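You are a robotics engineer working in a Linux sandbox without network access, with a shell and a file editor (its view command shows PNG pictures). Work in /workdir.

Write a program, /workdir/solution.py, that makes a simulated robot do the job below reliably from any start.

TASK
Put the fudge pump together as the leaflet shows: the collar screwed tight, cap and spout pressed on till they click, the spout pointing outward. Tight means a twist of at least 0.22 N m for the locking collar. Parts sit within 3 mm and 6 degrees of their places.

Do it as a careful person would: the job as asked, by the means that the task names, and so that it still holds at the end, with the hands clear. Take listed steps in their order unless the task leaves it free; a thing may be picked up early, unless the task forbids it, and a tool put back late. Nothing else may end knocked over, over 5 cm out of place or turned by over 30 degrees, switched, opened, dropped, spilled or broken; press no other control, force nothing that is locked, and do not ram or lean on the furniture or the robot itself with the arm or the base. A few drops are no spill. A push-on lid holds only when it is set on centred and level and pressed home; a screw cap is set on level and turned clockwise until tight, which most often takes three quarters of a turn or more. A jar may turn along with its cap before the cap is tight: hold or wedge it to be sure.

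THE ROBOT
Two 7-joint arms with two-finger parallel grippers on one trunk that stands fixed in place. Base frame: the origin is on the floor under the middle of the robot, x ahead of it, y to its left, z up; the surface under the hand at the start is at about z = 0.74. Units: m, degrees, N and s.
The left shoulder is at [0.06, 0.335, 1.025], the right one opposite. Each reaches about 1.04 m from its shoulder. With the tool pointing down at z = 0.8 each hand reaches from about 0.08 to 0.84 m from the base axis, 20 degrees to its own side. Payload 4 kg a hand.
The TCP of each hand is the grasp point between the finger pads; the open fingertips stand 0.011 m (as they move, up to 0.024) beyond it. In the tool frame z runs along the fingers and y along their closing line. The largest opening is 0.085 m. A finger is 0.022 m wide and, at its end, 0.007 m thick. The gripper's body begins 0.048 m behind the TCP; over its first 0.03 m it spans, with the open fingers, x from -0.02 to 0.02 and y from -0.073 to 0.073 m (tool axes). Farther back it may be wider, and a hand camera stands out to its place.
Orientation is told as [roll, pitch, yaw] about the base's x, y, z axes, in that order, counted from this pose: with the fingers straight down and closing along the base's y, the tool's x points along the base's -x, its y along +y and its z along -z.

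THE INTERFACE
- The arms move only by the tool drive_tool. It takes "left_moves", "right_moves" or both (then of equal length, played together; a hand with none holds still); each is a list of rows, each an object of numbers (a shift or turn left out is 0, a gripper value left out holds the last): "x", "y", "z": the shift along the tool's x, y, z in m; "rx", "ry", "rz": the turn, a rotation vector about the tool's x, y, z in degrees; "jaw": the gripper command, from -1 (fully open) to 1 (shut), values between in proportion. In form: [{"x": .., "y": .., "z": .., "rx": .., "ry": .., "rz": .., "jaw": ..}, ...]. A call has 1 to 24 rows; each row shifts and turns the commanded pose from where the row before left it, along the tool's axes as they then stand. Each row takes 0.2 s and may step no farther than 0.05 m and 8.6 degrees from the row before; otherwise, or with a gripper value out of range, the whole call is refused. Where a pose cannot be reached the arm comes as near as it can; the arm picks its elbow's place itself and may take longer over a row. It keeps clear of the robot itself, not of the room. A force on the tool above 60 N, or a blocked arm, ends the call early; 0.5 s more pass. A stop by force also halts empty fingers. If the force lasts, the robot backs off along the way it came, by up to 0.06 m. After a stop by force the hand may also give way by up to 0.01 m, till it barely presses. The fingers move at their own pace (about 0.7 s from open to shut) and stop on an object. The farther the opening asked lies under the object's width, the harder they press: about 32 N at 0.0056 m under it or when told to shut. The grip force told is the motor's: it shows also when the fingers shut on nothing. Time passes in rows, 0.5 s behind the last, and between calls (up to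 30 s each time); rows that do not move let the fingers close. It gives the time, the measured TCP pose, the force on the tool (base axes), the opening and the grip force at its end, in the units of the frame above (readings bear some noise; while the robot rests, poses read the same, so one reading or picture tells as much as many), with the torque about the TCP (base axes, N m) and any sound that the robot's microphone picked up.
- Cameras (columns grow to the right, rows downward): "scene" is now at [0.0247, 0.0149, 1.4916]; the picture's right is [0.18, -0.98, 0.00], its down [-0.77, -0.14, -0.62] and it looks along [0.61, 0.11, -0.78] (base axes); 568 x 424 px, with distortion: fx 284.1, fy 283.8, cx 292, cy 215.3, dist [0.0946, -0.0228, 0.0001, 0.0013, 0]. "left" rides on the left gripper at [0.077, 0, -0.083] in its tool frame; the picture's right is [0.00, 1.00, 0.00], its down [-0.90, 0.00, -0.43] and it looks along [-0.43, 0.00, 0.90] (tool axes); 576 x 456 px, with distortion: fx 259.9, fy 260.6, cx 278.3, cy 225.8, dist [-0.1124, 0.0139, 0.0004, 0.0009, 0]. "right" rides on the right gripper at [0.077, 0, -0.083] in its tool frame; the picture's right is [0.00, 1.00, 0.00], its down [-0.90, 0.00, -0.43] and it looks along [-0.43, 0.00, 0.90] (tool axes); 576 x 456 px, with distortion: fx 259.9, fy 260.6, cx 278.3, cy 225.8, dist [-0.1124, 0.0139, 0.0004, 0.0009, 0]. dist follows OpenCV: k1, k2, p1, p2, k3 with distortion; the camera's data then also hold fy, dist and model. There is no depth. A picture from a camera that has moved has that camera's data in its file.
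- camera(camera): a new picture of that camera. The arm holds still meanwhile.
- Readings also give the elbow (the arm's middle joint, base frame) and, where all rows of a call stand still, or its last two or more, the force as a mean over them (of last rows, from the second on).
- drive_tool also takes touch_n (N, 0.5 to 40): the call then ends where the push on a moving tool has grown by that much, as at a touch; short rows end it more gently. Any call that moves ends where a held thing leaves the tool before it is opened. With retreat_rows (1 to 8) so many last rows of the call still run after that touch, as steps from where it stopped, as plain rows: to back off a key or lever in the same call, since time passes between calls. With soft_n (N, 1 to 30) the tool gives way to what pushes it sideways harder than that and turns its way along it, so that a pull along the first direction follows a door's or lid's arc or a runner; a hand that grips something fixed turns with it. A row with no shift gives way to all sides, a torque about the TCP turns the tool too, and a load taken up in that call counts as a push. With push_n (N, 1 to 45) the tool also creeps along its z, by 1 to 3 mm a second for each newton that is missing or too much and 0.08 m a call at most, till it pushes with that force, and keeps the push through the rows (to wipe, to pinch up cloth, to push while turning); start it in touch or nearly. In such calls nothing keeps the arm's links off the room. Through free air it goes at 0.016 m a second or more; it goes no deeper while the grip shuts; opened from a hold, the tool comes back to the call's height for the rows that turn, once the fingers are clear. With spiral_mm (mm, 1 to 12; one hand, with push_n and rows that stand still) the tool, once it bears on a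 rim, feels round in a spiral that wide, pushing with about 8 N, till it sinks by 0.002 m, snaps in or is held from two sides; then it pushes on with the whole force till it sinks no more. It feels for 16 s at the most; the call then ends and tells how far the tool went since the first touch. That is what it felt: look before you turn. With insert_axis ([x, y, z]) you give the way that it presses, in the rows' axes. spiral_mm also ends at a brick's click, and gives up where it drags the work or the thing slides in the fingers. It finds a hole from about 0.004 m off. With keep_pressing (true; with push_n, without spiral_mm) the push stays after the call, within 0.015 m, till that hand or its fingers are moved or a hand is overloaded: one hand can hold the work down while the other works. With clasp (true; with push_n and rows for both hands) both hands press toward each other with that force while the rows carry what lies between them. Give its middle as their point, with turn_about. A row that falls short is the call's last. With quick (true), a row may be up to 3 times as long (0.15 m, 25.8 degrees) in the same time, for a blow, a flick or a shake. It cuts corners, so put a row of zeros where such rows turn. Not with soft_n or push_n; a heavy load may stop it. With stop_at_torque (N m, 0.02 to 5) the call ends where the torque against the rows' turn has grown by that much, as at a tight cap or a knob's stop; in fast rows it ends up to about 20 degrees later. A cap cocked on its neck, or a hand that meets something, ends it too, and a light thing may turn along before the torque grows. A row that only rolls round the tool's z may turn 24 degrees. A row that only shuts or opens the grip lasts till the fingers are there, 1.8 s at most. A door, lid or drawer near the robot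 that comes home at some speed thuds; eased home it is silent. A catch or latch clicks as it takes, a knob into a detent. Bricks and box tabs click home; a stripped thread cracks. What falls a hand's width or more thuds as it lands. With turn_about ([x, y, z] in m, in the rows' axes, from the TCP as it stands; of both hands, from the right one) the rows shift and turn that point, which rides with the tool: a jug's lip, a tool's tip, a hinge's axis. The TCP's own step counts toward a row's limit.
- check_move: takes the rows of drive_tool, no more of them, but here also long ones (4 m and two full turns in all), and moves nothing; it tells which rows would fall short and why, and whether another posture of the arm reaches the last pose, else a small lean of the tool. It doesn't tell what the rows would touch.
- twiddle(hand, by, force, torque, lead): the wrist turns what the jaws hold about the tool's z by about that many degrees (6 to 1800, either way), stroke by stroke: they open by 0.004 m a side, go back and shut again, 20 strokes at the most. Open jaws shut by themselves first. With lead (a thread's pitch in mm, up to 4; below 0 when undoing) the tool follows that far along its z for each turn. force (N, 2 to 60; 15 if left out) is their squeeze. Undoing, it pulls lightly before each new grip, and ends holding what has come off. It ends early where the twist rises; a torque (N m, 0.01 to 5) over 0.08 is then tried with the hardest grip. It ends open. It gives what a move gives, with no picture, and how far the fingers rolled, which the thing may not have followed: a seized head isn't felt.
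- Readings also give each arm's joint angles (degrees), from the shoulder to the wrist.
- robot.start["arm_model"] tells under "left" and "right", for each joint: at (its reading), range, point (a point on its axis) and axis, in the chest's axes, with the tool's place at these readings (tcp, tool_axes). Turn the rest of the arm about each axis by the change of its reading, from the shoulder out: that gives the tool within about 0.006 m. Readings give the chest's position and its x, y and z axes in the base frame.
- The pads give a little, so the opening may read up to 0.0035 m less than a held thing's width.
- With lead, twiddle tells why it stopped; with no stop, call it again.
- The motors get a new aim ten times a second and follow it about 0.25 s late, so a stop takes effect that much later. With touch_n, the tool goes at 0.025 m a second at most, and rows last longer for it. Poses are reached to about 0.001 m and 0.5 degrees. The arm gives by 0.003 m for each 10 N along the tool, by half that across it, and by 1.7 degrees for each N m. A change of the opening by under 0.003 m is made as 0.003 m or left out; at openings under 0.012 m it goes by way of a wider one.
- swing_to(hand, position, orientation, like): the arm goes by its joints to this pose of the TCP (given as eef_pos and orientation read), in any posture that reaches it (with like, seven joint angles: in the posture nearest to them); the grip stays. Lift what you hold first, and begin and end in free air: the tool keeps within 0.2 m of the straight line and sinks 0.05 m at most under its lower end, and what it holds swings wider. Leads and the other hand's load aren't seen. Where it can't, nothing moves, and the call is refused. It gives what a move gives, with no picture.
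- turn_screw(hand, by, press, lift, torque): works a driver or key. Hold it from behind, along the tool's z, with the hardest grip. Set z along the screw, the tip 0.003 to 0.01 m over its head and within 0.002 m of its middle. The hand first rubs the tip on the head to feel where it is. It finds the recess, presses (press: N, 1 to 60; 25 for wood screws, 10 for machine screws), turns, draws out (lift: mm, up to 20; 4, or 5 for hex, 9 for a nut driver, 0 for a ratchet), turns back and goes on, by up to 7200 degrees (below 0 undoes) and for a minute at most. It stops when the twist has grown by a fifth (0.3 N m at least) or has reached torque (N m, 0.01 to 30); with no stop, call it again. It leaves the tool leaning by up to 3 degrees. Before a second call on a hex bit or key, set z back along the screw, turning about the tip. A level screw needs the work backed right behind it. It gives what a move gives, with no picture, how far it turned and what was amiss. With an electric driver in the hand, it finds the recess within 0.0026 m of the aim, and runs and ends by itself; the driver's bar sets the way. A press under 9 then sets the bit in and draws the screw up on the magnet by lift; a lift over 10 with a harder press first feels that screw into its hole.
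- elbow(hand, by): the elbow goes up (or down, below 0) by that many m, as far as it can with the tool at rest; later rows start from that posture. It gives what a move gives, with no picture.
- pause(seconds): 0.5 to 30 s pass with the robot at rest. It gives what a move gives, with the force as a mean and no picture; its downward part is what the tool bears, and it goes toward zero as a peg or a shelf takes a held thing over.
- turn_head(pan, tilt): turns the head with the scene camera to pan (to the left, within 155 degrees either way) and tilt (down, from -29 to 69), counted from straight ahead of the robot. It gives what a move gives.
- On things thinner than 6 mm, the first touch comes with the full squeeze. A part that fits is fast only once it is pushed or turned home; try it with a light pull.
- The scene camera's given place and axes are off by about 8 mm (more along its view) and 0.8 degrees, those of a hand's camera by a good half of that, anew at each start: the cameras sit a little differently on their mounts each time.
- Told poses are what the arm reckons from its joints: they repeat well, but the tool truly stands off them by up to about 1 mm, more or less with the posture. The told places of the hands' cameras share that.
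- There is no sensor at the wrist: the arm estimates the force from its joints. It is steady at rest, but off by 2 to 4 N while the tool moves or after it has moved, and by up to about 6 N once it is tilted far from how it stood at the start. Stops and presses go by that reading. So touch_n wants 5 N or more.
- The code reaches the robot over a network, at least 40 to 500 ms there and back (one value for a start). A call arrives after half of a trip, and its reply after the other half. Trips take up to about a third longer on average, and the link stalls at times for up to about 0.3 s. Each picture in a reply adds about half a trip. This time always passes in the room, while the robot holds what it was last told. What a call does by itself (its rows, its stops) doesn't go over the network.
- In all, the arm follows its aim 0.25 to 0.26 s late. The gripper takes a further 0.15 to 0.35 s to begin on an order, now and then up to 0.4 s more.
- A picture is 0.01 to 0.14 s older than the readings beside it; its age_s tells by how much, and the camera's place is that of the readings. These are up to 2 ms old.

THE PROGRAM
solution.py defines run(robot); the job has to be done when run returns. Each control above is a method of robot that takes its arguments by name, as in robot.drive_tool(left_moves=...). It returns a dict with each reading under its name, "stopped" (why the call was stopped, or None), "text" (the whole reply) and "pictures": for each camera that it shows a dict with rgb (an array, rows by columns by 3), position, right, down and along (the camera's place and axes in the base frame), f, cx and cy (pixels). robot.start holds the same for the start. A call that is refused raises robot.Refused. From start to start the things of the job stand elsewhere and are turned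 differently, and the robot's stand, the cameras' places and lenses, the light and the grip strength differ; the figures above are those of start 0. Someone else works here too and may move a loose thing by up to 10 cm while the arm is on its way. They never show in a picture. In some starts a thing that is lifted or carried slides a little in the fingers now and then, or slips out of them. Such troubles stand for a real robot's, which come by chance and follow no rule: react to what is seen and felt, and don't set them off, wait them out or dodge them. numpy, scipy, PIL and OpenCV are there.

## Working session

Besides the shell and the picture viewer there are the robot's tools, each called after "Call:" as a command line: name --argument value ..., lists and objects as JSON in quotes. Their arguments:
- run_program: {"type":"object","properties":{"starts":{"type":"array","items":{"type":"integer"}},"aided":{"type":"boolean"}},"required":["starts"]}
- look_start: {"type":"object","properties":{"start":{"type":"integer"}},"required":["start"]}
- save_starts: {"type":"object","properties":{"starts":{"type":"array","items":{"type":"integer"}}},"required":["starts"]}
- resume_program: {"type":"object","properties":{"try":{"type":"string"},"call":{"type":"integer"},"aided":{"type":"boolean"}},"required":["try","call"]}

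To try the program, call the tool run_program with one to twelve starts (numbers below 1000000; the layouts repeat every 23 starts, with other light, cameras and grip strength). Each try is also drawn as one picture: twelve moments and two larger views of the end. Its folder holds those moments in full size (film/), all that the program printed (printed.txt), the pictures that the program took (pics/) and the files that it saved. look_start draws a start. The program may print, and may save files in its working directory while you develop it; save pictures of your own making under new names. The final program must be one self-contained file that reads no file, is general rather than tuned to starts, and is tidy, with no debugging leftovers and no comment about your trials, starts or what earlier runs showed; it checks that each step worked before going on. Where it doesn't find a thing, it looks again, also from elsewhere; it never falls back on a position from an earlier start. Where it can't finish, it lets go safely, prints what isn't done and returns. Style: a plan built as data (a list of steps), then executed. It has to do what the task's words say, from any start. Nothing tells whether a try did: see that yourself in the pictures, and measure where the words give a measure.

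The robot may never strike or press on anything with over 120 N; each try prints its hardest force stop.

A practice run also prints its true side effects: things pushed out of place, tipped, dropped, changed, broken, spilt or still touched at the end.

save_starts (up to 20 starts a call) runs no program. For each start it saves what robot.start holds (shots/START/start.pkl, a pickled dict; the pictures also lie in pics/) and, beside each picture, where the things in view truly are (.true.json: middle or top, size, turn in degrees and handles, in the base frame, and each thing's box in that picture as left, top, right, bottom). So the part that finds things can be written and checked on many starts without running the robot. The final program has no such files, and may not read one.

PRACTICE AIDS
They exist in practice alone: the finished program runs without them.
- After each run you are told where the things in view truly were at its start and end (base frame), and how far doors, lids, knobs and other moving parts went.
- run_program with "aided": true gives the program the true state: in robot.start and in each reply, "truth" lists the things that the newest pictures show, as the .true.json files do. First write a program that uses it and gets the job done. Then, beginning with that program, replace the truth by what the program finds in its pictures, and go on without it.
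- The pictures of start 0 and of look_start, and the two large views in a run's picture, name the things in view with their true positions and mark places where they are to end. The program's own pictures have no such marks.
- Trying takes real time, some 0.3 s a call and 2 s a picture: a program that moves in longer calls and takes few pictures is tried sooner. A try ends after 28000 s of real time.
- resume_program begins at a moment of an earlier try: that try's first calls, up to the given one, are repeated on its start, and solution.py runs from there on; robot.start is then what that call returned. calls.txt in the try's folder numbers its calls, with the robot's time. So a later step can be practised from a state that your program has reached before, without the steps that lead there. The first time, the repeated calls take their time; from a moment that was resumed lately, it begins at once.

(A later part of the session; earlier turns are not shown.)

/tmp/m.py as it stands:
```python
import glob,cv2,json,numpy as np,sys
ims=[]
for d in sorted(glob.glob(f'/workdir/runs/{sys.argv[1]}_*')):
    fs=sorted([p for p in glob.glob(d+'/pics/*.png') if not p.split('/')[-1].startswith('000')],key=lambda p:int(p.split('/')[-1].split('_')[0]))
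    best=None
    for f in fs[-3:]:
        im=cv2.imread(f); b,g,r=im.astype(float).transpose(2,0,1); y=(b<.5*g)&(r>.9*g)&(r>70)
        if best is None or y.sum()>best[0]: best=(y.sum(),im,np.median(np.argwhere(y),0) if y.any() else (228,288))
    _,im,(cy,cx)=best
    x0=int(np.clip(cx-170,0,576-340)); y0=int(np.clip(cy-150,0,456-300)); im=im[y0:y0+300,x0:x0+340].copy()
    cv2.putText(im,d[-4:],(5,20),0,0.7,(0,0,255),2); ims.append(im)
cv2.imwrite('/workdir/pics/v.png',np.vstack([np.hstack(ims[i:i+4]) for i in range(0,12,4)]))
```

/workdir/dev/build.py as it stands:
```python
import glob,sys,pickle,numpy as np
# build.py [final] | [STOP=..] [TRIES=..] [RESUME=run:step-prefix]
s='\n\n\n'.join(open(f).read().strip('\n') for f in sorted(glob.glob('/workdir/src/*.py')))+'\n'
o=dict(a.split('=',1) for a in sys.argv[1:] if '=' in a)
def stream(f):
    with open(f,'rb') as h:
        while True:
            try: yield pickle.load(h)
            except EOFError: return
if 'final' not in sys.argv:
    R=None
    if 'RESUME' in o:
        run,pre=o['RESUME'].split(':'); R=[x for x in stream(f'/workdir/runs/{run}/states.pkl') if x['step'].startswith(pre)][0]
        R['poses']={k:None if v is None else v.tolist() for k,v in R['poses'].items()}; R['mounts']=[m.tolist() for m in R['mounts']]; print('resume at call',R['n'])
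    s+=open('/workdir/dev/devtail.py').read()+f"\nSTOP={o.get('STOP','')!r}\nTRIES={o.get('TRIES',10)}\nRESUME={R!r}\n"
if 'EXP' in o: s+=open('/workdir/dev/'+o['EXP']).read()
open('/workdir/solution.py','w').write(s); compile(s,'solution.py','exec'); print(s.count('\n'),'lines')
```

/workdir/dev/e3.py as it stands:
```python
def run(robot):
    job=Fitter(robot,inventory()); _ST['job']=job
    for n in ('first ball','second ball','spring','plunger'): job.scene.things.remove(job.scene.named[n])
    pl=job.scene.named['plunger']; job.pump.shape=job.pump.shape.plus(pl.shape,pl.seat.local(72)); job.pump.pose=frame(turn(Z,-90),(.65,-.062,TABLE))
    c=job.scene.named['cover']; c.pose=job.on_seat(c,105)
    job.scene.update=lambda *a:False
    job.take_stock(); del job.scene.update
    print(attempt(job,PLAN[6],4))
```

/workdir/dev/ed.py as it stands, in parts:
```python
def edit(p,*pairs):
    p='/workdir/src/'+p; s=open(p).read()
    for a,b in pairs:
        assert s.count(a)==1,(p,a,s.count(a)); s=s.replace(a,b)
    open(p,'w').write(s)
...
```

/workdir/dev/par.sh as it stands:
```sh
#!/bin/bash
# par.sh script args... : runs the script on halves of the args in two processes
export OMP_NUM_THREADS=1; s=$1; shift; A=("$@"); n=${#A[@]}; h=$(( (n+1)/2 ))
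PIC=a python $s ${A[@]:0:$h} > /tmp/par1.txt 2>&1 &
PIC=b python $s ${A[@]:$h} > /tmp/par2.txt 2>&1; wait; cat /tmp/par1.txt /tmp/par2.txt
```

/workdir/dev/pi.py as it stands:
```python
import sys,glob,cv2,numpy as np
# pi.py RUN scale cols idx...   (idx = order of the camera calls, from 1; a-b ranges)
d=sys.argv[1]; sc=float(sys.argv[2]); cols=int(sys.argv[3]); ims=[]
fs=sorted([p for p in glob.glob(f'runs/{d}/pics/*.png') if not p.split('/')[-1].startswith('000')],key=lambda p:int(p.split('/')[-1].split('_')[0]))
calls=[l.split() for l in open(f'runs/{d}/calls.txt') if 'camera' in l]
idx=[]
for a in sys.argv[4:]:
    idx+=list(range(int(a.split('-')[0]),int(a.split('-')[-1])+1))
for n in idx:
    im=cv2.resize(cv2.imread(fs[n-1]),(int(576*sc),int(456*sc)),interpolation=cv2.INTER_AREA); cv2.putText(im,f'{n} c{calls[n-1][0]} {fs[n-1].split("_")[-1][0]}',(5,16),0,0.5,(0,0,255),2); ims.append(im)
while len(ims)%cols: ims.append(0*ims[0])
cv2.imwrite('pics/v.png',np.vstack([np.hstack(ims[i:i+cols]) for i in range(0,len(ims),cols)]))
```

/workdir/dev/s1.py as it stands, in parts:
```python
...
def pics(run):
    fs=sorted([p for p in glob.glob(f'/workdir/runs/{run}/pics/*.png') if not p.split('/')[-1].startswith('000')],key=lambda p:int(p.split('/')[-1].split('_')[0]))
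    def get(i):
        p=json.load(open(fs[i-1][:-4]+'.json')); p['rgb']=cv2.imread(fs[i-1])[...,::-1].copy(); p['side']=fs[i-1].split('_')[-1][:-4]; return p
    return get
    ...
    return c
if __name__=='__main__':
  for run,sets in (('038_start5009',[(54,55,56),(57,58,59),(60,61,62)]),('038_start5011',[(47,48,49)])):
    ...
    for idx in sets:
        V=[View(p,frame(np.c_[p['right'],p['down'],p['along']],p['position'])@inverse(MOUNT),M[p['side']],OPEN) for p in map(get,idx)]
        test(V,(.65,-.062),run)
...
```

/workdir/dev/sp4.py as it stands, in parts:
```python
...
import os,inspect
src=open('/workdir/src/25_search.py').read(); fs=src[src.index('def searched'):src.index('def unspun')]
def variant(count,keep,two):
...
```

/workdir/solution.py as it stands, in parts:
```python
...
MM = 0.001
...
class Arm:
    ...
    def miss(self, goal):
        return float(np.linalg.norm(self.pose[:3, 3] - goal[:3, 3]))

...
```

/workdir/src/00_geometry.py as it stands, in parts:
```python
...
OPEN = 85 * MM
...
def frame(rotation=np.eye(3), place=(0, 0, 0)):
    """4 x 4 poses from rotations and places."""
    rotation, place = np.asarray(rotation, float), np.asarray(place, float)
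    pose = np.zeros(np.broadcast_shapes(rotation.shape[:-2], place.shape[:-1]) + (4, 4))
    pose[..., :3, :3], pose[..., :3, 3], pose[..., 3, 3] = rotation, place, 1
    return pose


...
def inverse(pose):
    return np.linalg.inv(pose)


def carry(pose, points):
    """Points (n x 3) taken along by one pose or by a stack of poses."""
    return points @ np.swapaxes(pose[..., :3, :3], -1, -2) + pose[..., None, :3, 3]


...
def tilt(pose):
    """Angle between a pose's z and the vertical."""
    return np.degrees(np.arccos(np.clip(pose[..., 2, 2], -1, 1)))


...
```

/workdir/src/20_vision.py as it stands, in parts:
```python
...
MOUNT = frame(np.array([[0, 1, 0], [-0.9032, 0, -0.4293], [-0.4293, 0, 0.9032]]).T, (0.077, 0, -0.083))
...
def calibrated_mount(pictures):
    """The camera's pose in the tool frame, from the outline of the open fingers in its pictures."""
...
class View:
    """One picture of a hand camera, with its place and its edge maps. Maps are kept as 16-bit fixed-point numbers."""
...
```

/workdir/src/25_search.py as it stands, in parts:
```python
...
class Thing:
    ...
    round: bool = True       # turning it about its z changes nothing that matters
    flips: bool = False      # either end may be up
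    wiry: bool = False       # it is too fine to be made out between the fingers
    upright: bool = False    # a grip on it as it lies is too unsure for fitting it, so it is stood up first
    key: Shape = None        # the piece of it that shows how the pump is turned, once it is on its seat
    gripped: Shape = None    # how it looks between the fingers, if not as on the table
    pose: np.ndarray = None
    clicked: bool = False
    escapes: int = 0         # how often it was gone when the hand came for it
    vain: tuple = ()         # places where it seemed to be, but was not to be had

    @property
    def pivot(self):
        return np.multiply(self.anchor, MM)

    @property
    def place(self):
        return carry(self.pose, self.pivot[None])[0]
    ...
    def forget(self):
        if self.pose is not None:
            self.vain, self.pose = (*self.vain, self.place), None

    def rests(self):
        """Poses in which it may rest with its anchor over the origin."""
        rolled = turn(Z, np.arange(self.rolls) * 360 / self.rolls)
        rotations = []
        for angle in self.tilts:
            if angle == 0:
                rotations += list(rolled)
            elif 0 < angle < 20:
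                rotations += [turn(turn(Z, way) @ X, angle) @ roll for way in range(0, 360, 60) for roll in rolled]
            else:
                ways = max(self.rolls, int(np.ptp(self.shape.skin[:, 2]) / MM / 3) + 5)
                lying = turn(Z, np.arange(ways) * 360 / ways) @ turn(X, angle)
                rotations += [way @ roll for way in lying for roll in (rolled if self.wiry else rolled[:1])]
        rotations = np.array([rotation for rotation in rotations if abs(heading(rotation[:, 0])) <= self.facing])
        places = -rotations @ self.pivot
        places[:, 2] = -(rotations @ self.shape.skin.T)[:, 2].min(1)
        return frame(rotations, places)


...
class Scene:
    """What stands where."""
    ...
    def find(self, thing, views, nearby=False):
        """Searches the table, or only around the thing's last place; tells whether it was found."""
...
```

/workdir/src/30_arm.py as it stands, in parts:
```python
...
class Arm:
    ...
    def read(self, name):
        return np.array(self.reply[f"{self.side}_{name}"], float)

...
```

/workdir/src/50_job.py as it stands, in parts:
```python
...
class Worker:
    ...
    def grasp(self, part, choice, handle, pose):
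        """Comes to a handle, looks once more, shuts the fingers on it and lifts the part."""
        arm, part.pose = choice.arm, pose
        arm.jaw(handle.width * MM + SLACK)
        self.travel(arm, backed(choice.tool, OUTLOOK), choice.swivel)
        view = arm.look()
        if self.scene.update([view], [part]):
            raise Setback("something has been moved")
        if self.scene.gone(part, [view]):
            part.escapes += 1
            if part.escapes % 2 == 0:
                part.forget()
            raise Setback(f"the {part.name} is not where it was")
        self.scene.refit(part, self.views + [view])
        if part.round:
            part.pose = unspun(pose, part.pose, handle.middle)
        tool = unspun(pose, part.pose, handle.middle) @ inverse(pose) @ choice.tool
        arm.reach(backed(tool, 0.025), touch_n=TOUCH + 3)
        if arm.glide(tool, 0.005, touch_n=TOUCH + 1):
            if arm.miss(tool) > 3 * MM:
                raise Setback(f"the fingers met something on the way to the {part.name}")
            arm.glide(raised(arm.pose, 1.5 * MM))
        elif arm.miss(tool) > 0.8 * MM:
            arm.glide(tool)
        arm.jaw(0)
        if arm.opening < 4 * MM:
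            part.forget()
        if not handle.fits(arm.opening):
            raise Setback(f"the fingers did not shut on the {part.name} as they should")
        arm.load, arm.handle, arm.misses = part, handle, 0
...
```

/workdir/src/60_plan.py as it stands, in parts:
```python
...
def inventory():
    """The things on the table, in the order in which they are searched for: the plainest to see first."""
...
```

Call:
run_program --starts '[5023,5024,5025,5027,5028,5029,5030,5031,5032,5033,5034,5055]'

```text
start 5023: the program ran to its end; ended at 1517 s after 1062 calls; force stops 0; side effects: none; picture: runs/043_start5023/film.png
truly, at the start (base frame, m): large valve ball middle [0.721, 0.034, 0.749], turned -164.0 degrees; pump spring middle [0.527, 0.268, 0.765], turned -34.0 degrees; pump plunger middle [0.719, 0.289, 0.807], turned 39.0 degrees; pump cover middle [0.694, 0.47, 0.765], turned -1.0 degrees; portion ring middle [0.508, -0.092, 0.755], turned 21.0 degrees; portion ring middle [0.51, 0.119, 0.747], turned 153.0 degrees; small valve ball middle [0.546, 0.172, 0.747], turned -151.0 degrees; locking collar middle [0.581, -0.3, 0.757], turned 64.0 degrees; plunger cap middle [0.513, 0.001, 0.764], turned -82.0 degrees; pump spout middle [0.62, -0.156, 0.754], turned 120.0 degrees; small drying board middle [0.526, -0.07, 0.772], turned -80.0 degrees; large drying board middle [0.692, 0.395, 0.751], turned -86.0 degrees; pump body middle [0.65, 0.138, 0.798], turned -90.0 degrees
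truly, at the end (base frame, m): pump cover middle [0.652, 0.142, 0.849], turned -90.0 degrees; portion ring middle [0.653, 0.149, 0.899], turned 64.0 degrees; portion ring middle [0.652, 0.149, 0.885], turned 99.0 degrees; locking collar middle [0.652, 0.149, 0.861], turned 55.0 degrees; plunger cap middle [0.653, 0.148, 0.932], turned -81.0 degrees; pump spout middle [0.652, 0.079, 0.879], turned -91.0 degrees; large drying board middle [0.692, 0.395, 0.751], turned -86.0 degrees
The pump is put together.

start 5024: the program ran to its end; ended at 1800 s after 1272 calls; force stops 0; side effects: none; picture: runs/043_start5024/film.png
truly, at the start (base frame, m): pump spring middle [0.753, 0.192, 0.765], turned 167.0 degrees; pump plunger middle [0.571, 0.101, 0.752], turned 180.0 degrees; pump cover middle [0.508, 0.358, 0.758], turned -46.0 degrees; portion ring middle [0.462, -0.292, 0.747], turned 159.0 degrees; portion ring middle [0.486, -0.009, 0.747], turned -165.0 degrees; small valve ball middle [0.545, -0.017, 0.747], turned 81.0 degrees; locking collar middle [0.831, -0.094, 0.757], turned -2.0 degrees; plunger cap middle [0.466, -0.213, 0.757], turned -44.0 degrees; pump spout middle [0.75, -0.248, 0.756], turned 12.0 degrees; pump body middle [0.65, 0.088, 0.798], turned -90.0 degrees; large drying board middle [0.612, 0.312, 0.751], turned -89.0 degrees; small drying board middle [0.65, -0.145, 0.772], turned -90.0 degrees; fudge pump leaflet middle [0.927, 0.182, 0.873], turned -97.0 degrees
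truly, at the end (base frame, m): pump cover middle [0.656, 0.093, 0.849], turned -91.0 degrees; portion ring middle [0.656, 0.099, 0.885], turned 180.0 degrees; portion ring middle [0.656, 0.099, 0.899], turned 110.0 degrees; locking collar middle [0.655, 0.099, 0.861], turned -72.0 degrees; plunger cap middle [0.655, 0.098, 0.932], turned -24.0 degrees; pump spout middle [0.655, 0.029, 0.879], turned -90.0 degrees; large drying board middle [0.612, 0.312, 0.751], turned -89.0 degrees
put the spring in: the spring is not where it was
put the plunger in: the arm was stopped on its way: stopped (right hand): the held thing left the tool; the commanded pose is now the measured one
put the cover on: the cover stopped 25.4 mm short of its seat
The pump is put together.

start 5025: the program ran to its end; ended at 1992 s after 1383 calls; force stops 0; side effects: none; picture: runs/043_start5025/film.png
truly, at the start (base frame, m): large valve ball middle [0.429, -0.433, 0.749], turned -11.0 degrees; pump spring middle [0.451, 0.124, 0.765], turned -126.0 degrees; pump plunger middle [0.76, 0.167, 0.799], turned -172.0 degrees; pump cover middle [0.731, 0.277, 0.759], turned 0.0 degrees; portion ring middle [0.816, -0.366, 0.747], turned 15.0 degrees; portion ring middle [0.526, -0.423, 0.747], turned -80.0 degrees; small valve ball middle [0.755, -0.294, 0.747], turned 165.0 degrees; locking collar middle [0.453, -0.179, 0.757], turned 103.0 degrees; plunger cap middle [0.429, -0.257, 0.757], turned -80.0 degrees; pump spout middle [0.647, -0.337, 0.759], turned 149.0 degrees; pump body middle [0.65, -0.062, 0.798], turned -90.0 degrees; small drying board middle [0.662, -0.257, 0.772], turned -87.0 degrees; large drying board middle [0.645, 0.184, 0.751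], turned -91.0 degrees
truly, at the end (base frame, m): pump cover middle [0.654, -0.053, 0.849], turned -91.0 degrees; portion ring middle [0.654, -0.047, 0.885], turned -2.0 degrees; portion ring middle [0.654, -0.047, 0.899], turned -178.0 degrees; locking collar middle [0.654, -0.047, 0.861], turned 135.0 degrees; plunger cap middle [0.653, -0.047, 0.932], turned -79.0 degrees; pump spout middle [0.652, -0.117, 0.879], turned -91.0 degrees
put the plunger in: the plunger is not seen in its place
put the plunger in: the fingers did not shut on the plunger as they should
press the spout on, pointing outward: the arm was stopped on its way: stopped (right hand): the held thing left the tool; the commanded pose is now the measured one
The pump is put together.

start 5027: the program ran to its end; ended at 1951 s after 1094 calls; force stops 0; side effects: none; picture: runs/043_start5027/film.png
truly, at the start (base frame, m): large valve ball middle [0.581, -0.249, 0.757], turned 0.0 degrees; pump spring middle [0.633, 0.138, 0.765], turned -67.0 degrees; pump plunger middle [0.443, 0.231, 0.799], turned -123.0 degrees; pump cover middle [0.751, 0.382, 0.759], turned -118.0 degrees; portion ring middle [0.508, 0.091, 0.747], turned 120.0 degrees; portion ring middle [0.772, -0.219, 0.747], turned -74.0 degrees; locking collar middle [0.776, -0.146, 0.757], turned 5.0 degrees; plunger cap middle [0.483, -0.084, 0.757], turned -129.0 degrees; pump spout middle [0.726, -0.266, 0.752], turned -67.0 degrees; small drying board middle [0.637, -0.167, 0.772], turned -86.0 degrees; pump body middle [0.65, 0.038, 0.798], turned -90.0 degrees; large drying board middle [0.664, 0.295, 0.751], turned -93.0 degrees
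truly, at the end (base frame, m): pump cover middle [0.651, 0.045, 0.849], turned -90.0 degrees; portion ring middle [0.652, 0.051, 0.885], turned 143.0 degrees; portion ring middle [0.652, 0.051, 0.899], turned -59.0 degrees; locking collar middle [0.652, 0.051, 0.861], turned -24.0 degrees; plunger cap middle [0.651, 0.05, 0.932], turned 154.0 degrees; pump spout middle [0.653, -0.019, 0.879], turned -89.0 degrees; large drying board middle [0.664, 0.295, 0.751], turned -93.0 degrees
The pump is put together.

start 5028: the program ran to its end; ended at 1856 s after 1155 calls; force stops 0; side effects: none; picture: runs/043_start5028/film.png
truly, at the start (base frame, m): large valve ball middle [0.493, 0.011, 0.749], turned -101.0 degrees; pump spring middle [0.759, 0.235, 0.765], turned -8.0 degrees; pump plunger middle [0.537, 0.103, 0.799], turned 9.0 degrees; pump cover middle [0.601, 0.425, 0.765], turned -57.0 degrees; portion ring middle [0.76, -0.321, 0.747], turned -145.0 degrees; portion ring middle [0.497, -0.099, 0.747], turned -16.0 degrees; locking collar middle [0.625, -0.026, 0.763], turned -126.0 degrees; plunger cap middle [0.661, -0.153, 0.764], turned -136.0 degrees; pump spout middle [0.799, -0.201, 0.751], turned 49.0 degrees; pump body middle [0.65, 0.088, 0.798], turned -90.0 degrees; large drying board middle [0.596, 0.363, 0.751], turned -110.0 degrees; small drying board middle [0.65, -0.145, 0.772], turned -90.0 degrees; fudge pump leaflet middle [0.908, 0.144, 0.873], turned -94.0 degrees
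truly, at the end (base frame, m): pump cover middle [0.656, 0.092, 0.849], turned -92.0 degrees; portion ring middle [0.658, 0.098, 0.885], turned -130.0 degrees; portion ring middle [0.658, 0.097, 0.899], turned 31.0 degrees; locking collar middle [0.657, 0.098, 0.861], turned -162.0 degrees; plunger cap middle [0.657, 0.097, 0.932], turned 126.0 degrees; pump spout middle [0.654, 0.028, 0.879], turned -92.0 degrees; large drying board middle [0.596, 0.363, 0.751], turned -110.0 degrees
put the first ring on: the fingers did not shut on the first ring as they should
The pump is put together.

start 5029: the program ran to its end; ended at 2053 s after 1142 calls; force stops 0; side effects: none; picture: runs/043_start5029/film.png
truly, at the start (base frame, m): large valve ball middle [0.475, -0.089, 0.749], turned 134.0 degrees; pump spring middle [0.815, 0.056, 0.765], turned 172.0 degrees; pump plunger middle [0.556, 0.194, 0.799], turned 168.0 degrees; pump cover middle [0.668, 0.449, 0.759], turned 63.0 degrees; portion ring middle [0.695, -0.138, 0.755], turned 159.0 degrees; portion ring middle [0.802, -0.261, 0.753], turned 44.0 degrees; small valve ball middle [0.558, 0.03, 0.747], turned -89.0 degrees; locking collar middle [0.682, -0.228, 0.765], turned -168.0 degrees; plunger cap middle [0.585, -0.134, 0.757], turned 56.0 degrees; pump spout middle [0.58, -0.036, 0.751], turned -174.0 degrees; small drying board middle [0.717, -0.19, 0.772], turned -90.0 degrees; pump body middle [0.7, 0.038, 0.798], turned -90.0 degrees
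truly, at the end (base frame, m): pump cover middle [0.71, 0.054, 0.849], turned -103.0 degrees; portion ring middle [0.712, 0.06, 0.885], turned 66.0 degrees; portion ring middle [0.712, 0.06, 0.899], turned 109.0 degrees; locking collar middle [0.711, 0.06, 0.861], turned 78.0 degrees; plunger cap middle [0.712, 0.06, 0.932], turned 60.0 degrees; pump spout middle [0.695, -0.008, 0.879], turned -104.0 degrees
put the spring in: the fingers did not shut on the spring as they should
The pump is put together.

start 5030: the program ran to its end; ended at 2359 s after 1462 calls; force stops 0; side effects: none; picture: runs/043_start5030/film.png
truly, at the start (base frame, m): large valve ball middle [0.669, -0.247, 0.757], turned 136.0 degrees; pump spring middle [0.801, 0.211, 0.756], turned 57.0 degrees; pump plunger middle [0.461, 0.197, 0.799], turned -130.0 degrees; pump cover middle [0.726, 0.407, 0.763], turned -9.0 degrees; portion ring middle [0.646, -0.129, 0.755], turned -119.0 degrees; portion ring middle [0.605, -0.312, 0.752], turned 121.0 degrees; small valve ball middle [0.618, -0.361, 0.747], turned 28.0 degrees; locking collar middle [0.717, -0.374, 0.757], turned -170.0 degrees; plunger cap middle [0.813, -0.237, 0.757], turned 121.0 degrees; pump spout middle [0.511, -0.107, 0.751], turned -92.0 degrees; pump body middle [0.65, 0.038, 0.798], turned -90.0 degrees; small drying board middle [0.65, -0.195, 0.772], turned -90.0 degrees
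truly, at the end (base frame, m): pump cover middle [0.656, 0.05, 0.849], turned -97.0 degrees; portion ring middle [0.656, 0.055, 0.885], turned 156.0 degrees; portion ring middle [0.655, 0.055, 0.899], turned 105.0 degrees; locking collar middle [0.656, 0.056, 0.861], turned -153.0 degrees; plunger cap middle [0.655, 0.055, 0.932], turned 129.0 degrees; pump spout middle [0.649, -0.014, 0.879], turned -95.0 degrees
drop one valve ball in: the fingers met something on the way to the first ball
drop one valve ball in: the fingers met something on the way to the first ball
drop one valve ball in: something has been moved
drop one valve ball in: the fingers met something on the way to the first ball
drop one valve ball in: the fingers met something on the way to the first ball
drop one valve ball in: the first ball cannot be grasped where it seems to lie
The pump is put together.

start 5031: the program ran to its end; ended at 2005 s after 1061 calls; force stops 0; side effects: none; picture: runs/043_start5031/film.png
truly, at the start (base frame, m): large valve ball middle [0.553, -0.356, 0.749], turned 107.0 degrees; pump spring middle [0.751, 0.184, 0.765], turned 92.0 degrees; pump plunger middle [0.551, 0.118, 0.799], turned 8.0 degrees; pump cover middle [0.551, 0.411, 0.762], turned 2.0 degrees; portion ring middle [0.528, 0.018, 0.747], turned 89.0 degrees; portion ring middle [0.562, -0.263, 0.752], turned -45.0 degrees; small valve ball middle [0.67, -0.077, 0.761], turned -63.0 degrees; locking collar middle [0.769, 0.006, 0.757], turned 173.0 degrees; plunger cap middle [0.896, -0.179, 0.757], turned 95.0 degrees; pump spout middle [0.675, -0.308, 0.752], turned 124.0 degrees; pump body middle [0.65, 0.088, 0.798], turned -90.0 degrees; large drying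 board middle [0.563, 0.31, 0.751], turned -104.0 degrees; small drying board middle [0.64, -0.161, 0.772], turned -86.0 degrees; fudge pump leaflet middle [0.928, 0.107, 0.873], turned -93.0 degrees
truly, at the end (base frame, m): pump cover middle [0.654, 0.095, 0.849], turned -90.0 degrees; portion ring middle [0.655, 0.101, 0.885], turned 34.0 degrees; locking collar middle [0.655, 0.101, 0.861], turned 160.0 degrees; plunger cap middle [0.654, 0.101, 0.932], turned 103.0 degrees; pump spout middle [0.654, 0.031, 0.879], turned -90.0 degrees; large drying board middle [0.563, 0.31, 0.751], turned -104.0 degrees
The pump is put together.

start 5032: the program ran to its end; ended at 1517 s after 1053 calls; force stops 0; side effects: none; picture: runs/043_start5032/film.png
truly, at the start (base frame, m): large valve ball middle [0.768, -0.424, 0.749], turned -36.0 degrees; pump spring middle [0.574, 0.043, 0.765], turned 17.0 degrees; pump plunger middle [0.782, -0.113, 0.799], turned -33.0 degrees; pump cover middle [0.514, 0.308, 0.761], turned -139.0 degrees; portion ring middle [0.494, -0.185, 0.747], turned 44.0 degrees; portion ring middle [0.619, -0.207, 0.755], turned -149.0 degrees; small valve ball middle [0.628, -0.376, 0.755], turned -119.0 degrees; locking collar middle [0.78, 0.032, 0.757], turned 70.0 degrees; plunger cap middle [0.505, -0.073, 0.757], turned -99.0 degrees; pump spout middle [0.649, -0.454, 0.751], turned -151.0 degrees; small drying board middle [0.634, -0.3, 0.772], turned -93.0 degrees; large drying board middle [0.592, 0.214, 0.751], turned -73.0 degrees; pump body middle [0.65, -0.062, 0.798], turned -90.0 degrees
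truly, at the end (base frame, m): pump plunger middle [0.65, -0.046, 0.871], turned -86.0 degrees; pump cover middle [0.65, -0.052, 0.849], turned -92.0 degrees; portion ring middle [0.65, -0.047, 0.899], turned 66.0 degrees; portion ring middle [0.651, -0.046, 0.885], turned -146.0 degrees; small valve ball middle [0.648, -0.092, 0.841], turned 156.0 degrees; locking collar middle [0.65, -0.046, 0.861], turned 41.0 degrees; plunger cap middle [0.65, -0.046, 0.932], turned -74.0 degrees; pump spout middle [0.647, -0.116, 0.879], turned -92.0 degrees; small drying board middle [0.634, -0.3, 0.772], turned -93.0 degrees; large drying board middle [0.592, 0.214, 0.751], turned -73.0 degrees
The pump is put together.

start 5033: the program ran to its end; ended at 1984 s after 1357 calls; force stops 0; side effects: none; picture: runs/043_start5033/film.png
truly, at the start (base frame, m): large valve ball middle [0.747, 0.111, 0.749], turned -143.0 degrees; pump spring middle [0.755, 0.197, 0.765], turned -119.0 degrees; pump plunger middle [0.526, 0.162, 0.799], turned -114.0 degrees; pump cover middle [0.579, 0.365, 0.761], turned 0.0 degrees; portion ring middle [0.481, -0.252, 0.747], turned 15.0 degrees; portion ring middle [0.806, -0.169, 0.747], turned -54.0 degrees; small valve ball middle [0.535, -0.011, 0.747], turned -146.0 degrees; locking collar middle [0.752, 0.037, 0.757], turned 11.0 degrees; plunger cap middle [0.446, 0.048, 0.757], turned 125.0 degrees; pump spout middle [0.669, -0.36, 0.751], turned -138.0 degrees; small drying board middle [0.65, -0.195, 0.772], turned -90.0 degrees; pump body middle [0.65, 0.038, 0.798], turned -90.0 degrees; large drying board middle [0.65, 0.285, 0.751], turned -90.0 degrees
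truly, at the end (base frame, m): pump cover middle [0.653, 0.043, 0.849], turned -91.0 degrees; portion ring middle [0.653, 0.049, 0.885], turned 32.0 degrees; locking collar middle [0.653, 0.05, 0.861], turned -8.0 degrees; plunger cap middle [0.654, 0.05, 0.932], turned 143.0 degrees; pump spout middle [0.652, -0.02, 0.879], turned -91.0 degrees; large drying board middle [0.65, 0.285, 0.751], turned -90.0 degrees
put the plunger in: the plunger has swung round in the fingers
put the plunger in: the plunger has swung round in the fingers
press the cap on: the cap is not where it was
The pump is put together.

start 5034: the program ran to its end; ended at 1515 s after 1066 calls; force stops 0; side effects: none; picture: runs/043_start5034/film.png
truly, at the start (base frame, m): large valve ball middle [0.698, -0.199, 0.757], turned 165.0 degrees; pump spring middle [0.689, 0.084, 0.765], turned 14.0 degrees; pump plunger middle [0.552, -0.018, 0.799], turned -169.0 degrees; pump cover middle [0.544, 0.288, 0.763], turned -11.0 degrees; portion ring middle [0.538, -0.093, 0.747], turned 28.0 degrees; portion ring middle [0.697, -0.354, 0.755], turned -68.0 degrees; small valve ball middle [0.676, -0.455, 0.747], turned -155.0 degrees; locking collar middle [0.52, -0.453, 0.757], turned -94.0 degrees; plunger cap middle [0.765, -0.009, 0.757], turned 18.0 degrees; pump spout middle [0.613, -0.256, 0.755], turned 164.0 degrees; large drying board middle [0.543, 0.192, 0.751], turned -79.0 degrees; pump body middle [0.65, -0.062, 0.798], turned -90.0 degrees; small drying board middle [0.703, -0.309, 0.772], turned -87.0 degrees
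truly, at the end (base frame, m): pump cover middle [0.65, -0.052, 0.849], turned -88.0 degrees; portion ring middle [0.651, -0.046, 0.899], turned -50.0 degrees; portion ring middle [0.651, -0.047, 0.885], turned -54.0 degrees; small valve ball middle [0.651, -0.093, 0.841], turned 132.0 degrees; locking collar middle [0.651, -0.047, 0.861], turned 37.0 degrees; plunger cap middle [0.651, -0.046, 0.932], turned 2.0 degrees; pump spout middle [0.651, -0.117, 0.879], turned -89.0 degrees; large drying board middle [0.543, 0.192, 0.751], turned -79.0 degrees
put the cover on: the arm was stopped on its way: stopped (left hand): the held thing left the tool; the commanded pose is now the measured one
The pump is put together.

start 5055: the program ran to its end; ended at 1711 s after 1090 calls; force stops 0; side effects: none; picture: runs/043_start5055/film.png
truly, at the start (base frame, m): large valve ball middle [0.768, -0.424, 0.749], turned -36.0 degrees; pump spring middle [0.574, 0.043, 0.765], turned 17.0 degrees; pump plunger middle [0.782, -0.113, 0.799], turned -33.0 degrees; pump cover middle [0.514, 0.308, 0.761], turned -139.0 degrees; portion ring middle [0.494, -0.185, 0.747], turned 44.0 degrees; portion ring middle [0.619, -0.207, 0.755], turned -149.0 degrees; small valve ball middle [0.628, -0.376, 0.755], turned -119.0 degrees; locking collar middle [0.78, 0.032, 0.757], turned 70.0 degrees; plunger cap middle [0.505, -0.073, 0.757], turned -99.0 degrees; pump spout middle [0.649, -0.454, 0.751], turned -151.0 degrees; large drying board middle [0.592, 0.214, 0.751], turned -73.0 degrees; pump body middle [0.65, -0.062, 0.798], turned -90.0 degrees; small drying board middle [0.634, -0.3, 0.772], turned -93.0 degrees
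truly, at the end (base frame, m): pump plunger middle [0.653, -0.047, 0.871], turned -88.0 degrees; pump cover middle [0.654, -0.054, 0.849], turned -91.0 degrees; portion ring middle [0.653, -0.047, 0.899], turned 34.0 degrees; portion ring middle [0.653, -0.047, 0.885], turned 134.0 degrees; small valve ball middle [0.652, -0.093, 0.841], turned 165.0 degrees; locking collar middle [0.653, -0.047, 0.861], turned 26.0 degrees; plunger cap middle [0.653, -0.047, 0.932], turned -72.0 degrees; pump spout middle [0.652, -0.117, 0.879], turned -91.0 degrees; small drying board middle [0.634, -0.3, 0.772], turned -93.0 degrees; large drying board middle [0.592, 0.214, 0.751], turned -73.0 degrees
put the spring in: the spring is not where it was
The pump is put together.
```

```bash
cd /workdir && cmp solution.py dev/final_042.py && echo same && python /tmp/m.py 043 && cp pics/v.png pics/v1.png && python dev/pi.py 043_start5030 0.4 7 13-68 && cat runs/04[23]_*/printed.txt | grep -c "left the tool\|slipped out" ; grep -l "left the tool\|slipped out" runs/04[23]_*/printed.txt | wc -l; cat runs/04[23]_*/printed.txt | grep -c "put together"
```

```text
same
10
7
24
```

View /workdir/pics/v1.png

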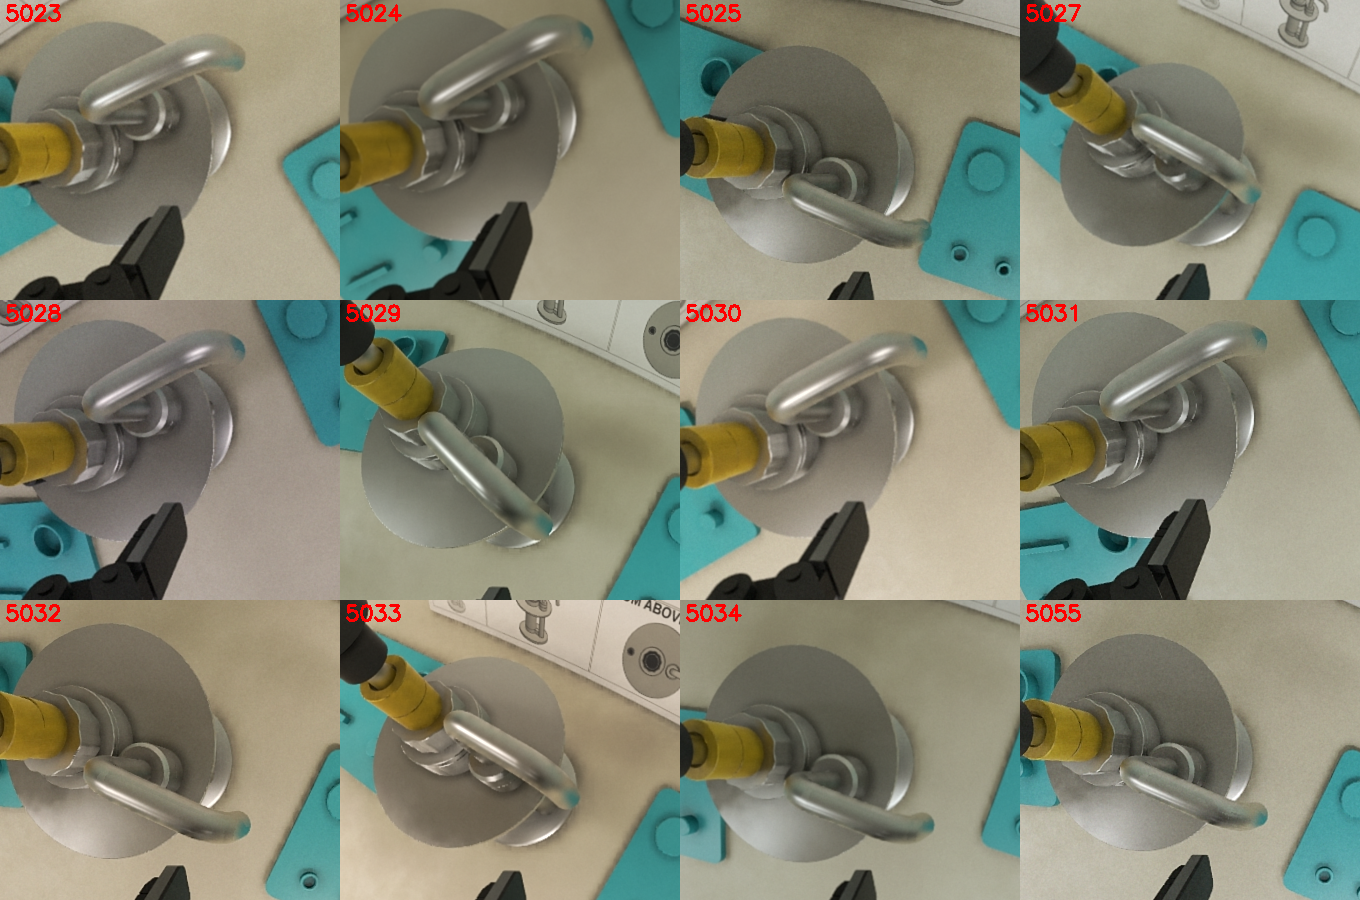

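View /workdir/pics/v.png

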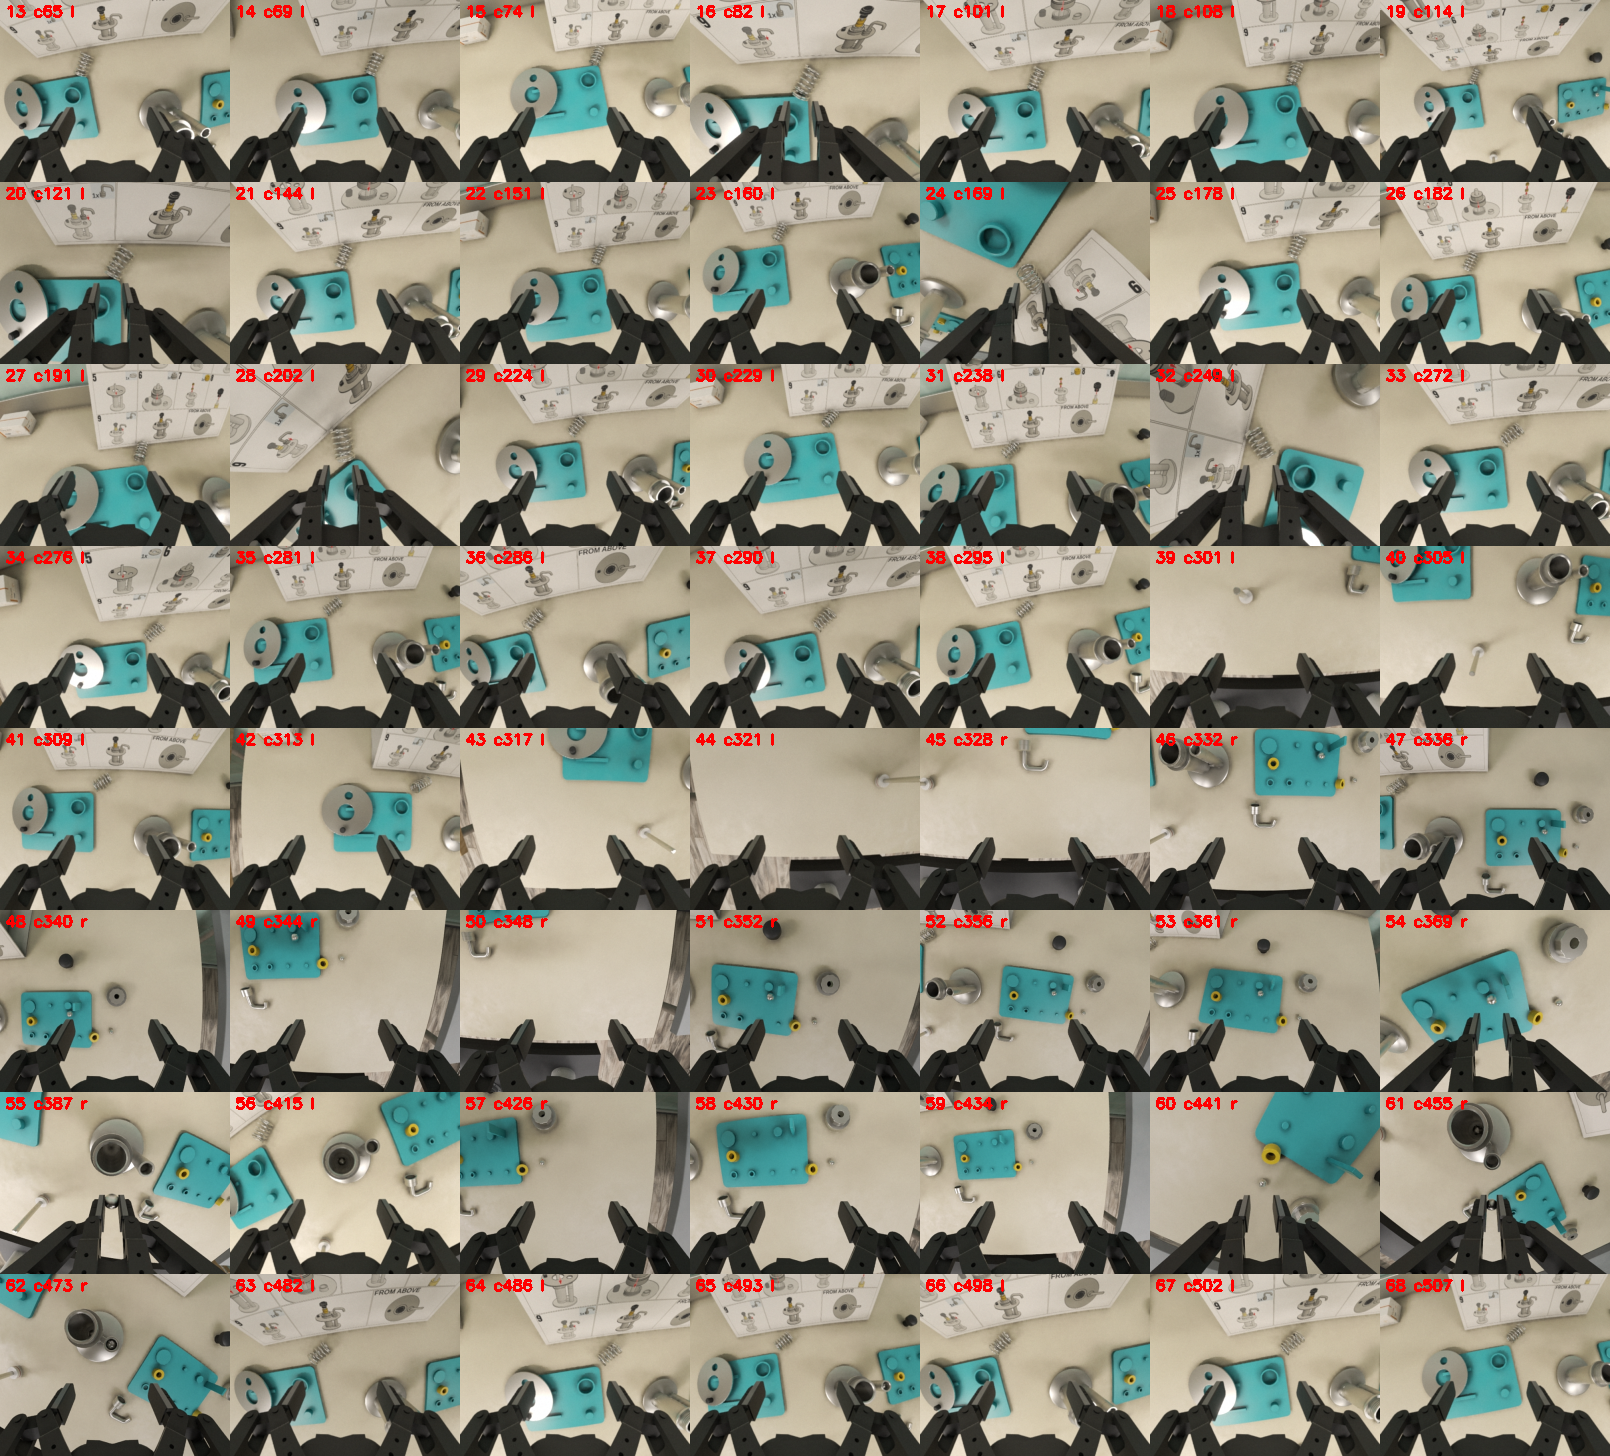

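```bash
cd /workdir && cat > dev/s2.py <<'EOF'
src=open('/workdir/dev/s1.py').read().split("if __name__")[0]; exec(src)
_se=searched
def searched(thing,views,area,floor):
    p,s=_se(thing,views,area,floor)
    if thing.name in('spring','first ball','second ball'):
        c=carry(p,thing.pivot[None])[:,0]; k=[]
        for i in np.argsort(-s):
            if all(np.linalg.norm(c[i]-c[j])>.02 for j in k): k.append(i)
        print(thing.name,[(np.round(c[i]*1000).astype(int).tolist(),round(float(s[i]),2),int(tilt(p[i]))) for i in k[:4]])
    return p,s
for run in sys.argv[1:]:
    get=pics(run); M={h:calibrated_mount([get(i) for i in r]) for h,r in(('left',range(1,7)),('right',range(7,13)))}
    V=[View(p,frame(np.c_[p['right'],p['down'],p['along']],p['position'])@inverse(MOUNT),M[p['side']],OPEN) for p in map(get,range(1,13))]
    sc=Scene(inventory()); print(run)
    for t in sc.things: sc.find(t,V)
    print({t.name:None if t.pose is None else np.round(t.place*1000).astype(int).tolist() for t in sc.things if t.name in('spring','first ball','second ball')})
EOF
bash dev/par.sh dev/s2.py 043_start5030 038_start5007
```

```text
043_start5030
spring [([798, 212, 757], 0.47, 89), ([828, 202, 757], 0.43, 89)]
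first ball [([787, 218, 748], 1.28, 0), ([617, -360, 748], 1.25, 0), ([669, -246, 756], 1.2, 0)]
second ball [([617, -360, 748], 1.25, 0), ([669, -246, 756], 1.2, 0), ([779, 213, 756], 0.94, 0), ([784, 235, 748], 0.84, 0)]
{'spring': [828, 200, 757], 'first ball': [787, 219, 748], 'second ball': [618, -359, 748]}
038_start5007
spring [([801, 210, 757], 0.54, 89), ([827, 202, 757], 0.45, 89)]
first ball [([617, -361, 748], 1.37, 0), ([666, -249, 756], 1.21, 0)]
second ball [([666, -249, 756], 1.21, 0), ([621, -310, 742], 0.73, 0), ([496, -123, 754], 0.52, 0)]
{'spring': [800, 212, 757], 'first ball': [617, -360, 748], 'second ball': [667, -247, 756]}
```

```bash
cd /workdir && python - <<'EOF'
exec(open('dev/ed.py').read())
edit('25_search.py',
('''    escapes: int = 0         # how often it was gone when the hand came for it
''','''    escapes: int = 0         # how often the hand came for it in vain
'''),
('''    def rests(self):
''','''    def doubt(self):
        """Notes that the hand came for it in vain; every second time, it has to be searched for anew."""
        self.escapes += 1
        if self.escapes % 2 == 0:
            self.forget()

    def rests(self):
'''))
edit('50_job.py',
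('''            part.escapes += 1
            if part.escapes % 2 == 0:
                part.forget()
''','''            part.doubt()
'''),
('''            if arm.miss(tool) > 3 * MM:
                raise''','''            if arm.miss(tool) > 3 * MM:
                part.doubt()
                raise'''))
EOF
python dev/build.py final && python dev/lint.py && diff dev/final_042.py solution.py; cp solution.py dev/final_044.py
```

```text
1878 lines
unused def run
undefined set()
long []
668c668
<     escapes: int = 0         # how often it was gone when the hand came for it
---
>     escapes: int = 0         # how often the hand came for it in vain
686a687,692
>     def doubt(self):
>         """Notes that the hand came for it in vain; every second time, it has to be searched for anew."""
>         self.escapes += 1
>         if self.escapes % 2 == 0:
>             self.forget()
> 
1465,1467c1471
<             part.escapes += 1
<             if part.escapes % 2 == 0:
<                 part.forget()
---
>             part.doubt()
1475a1480
>                 part.doubt()
```

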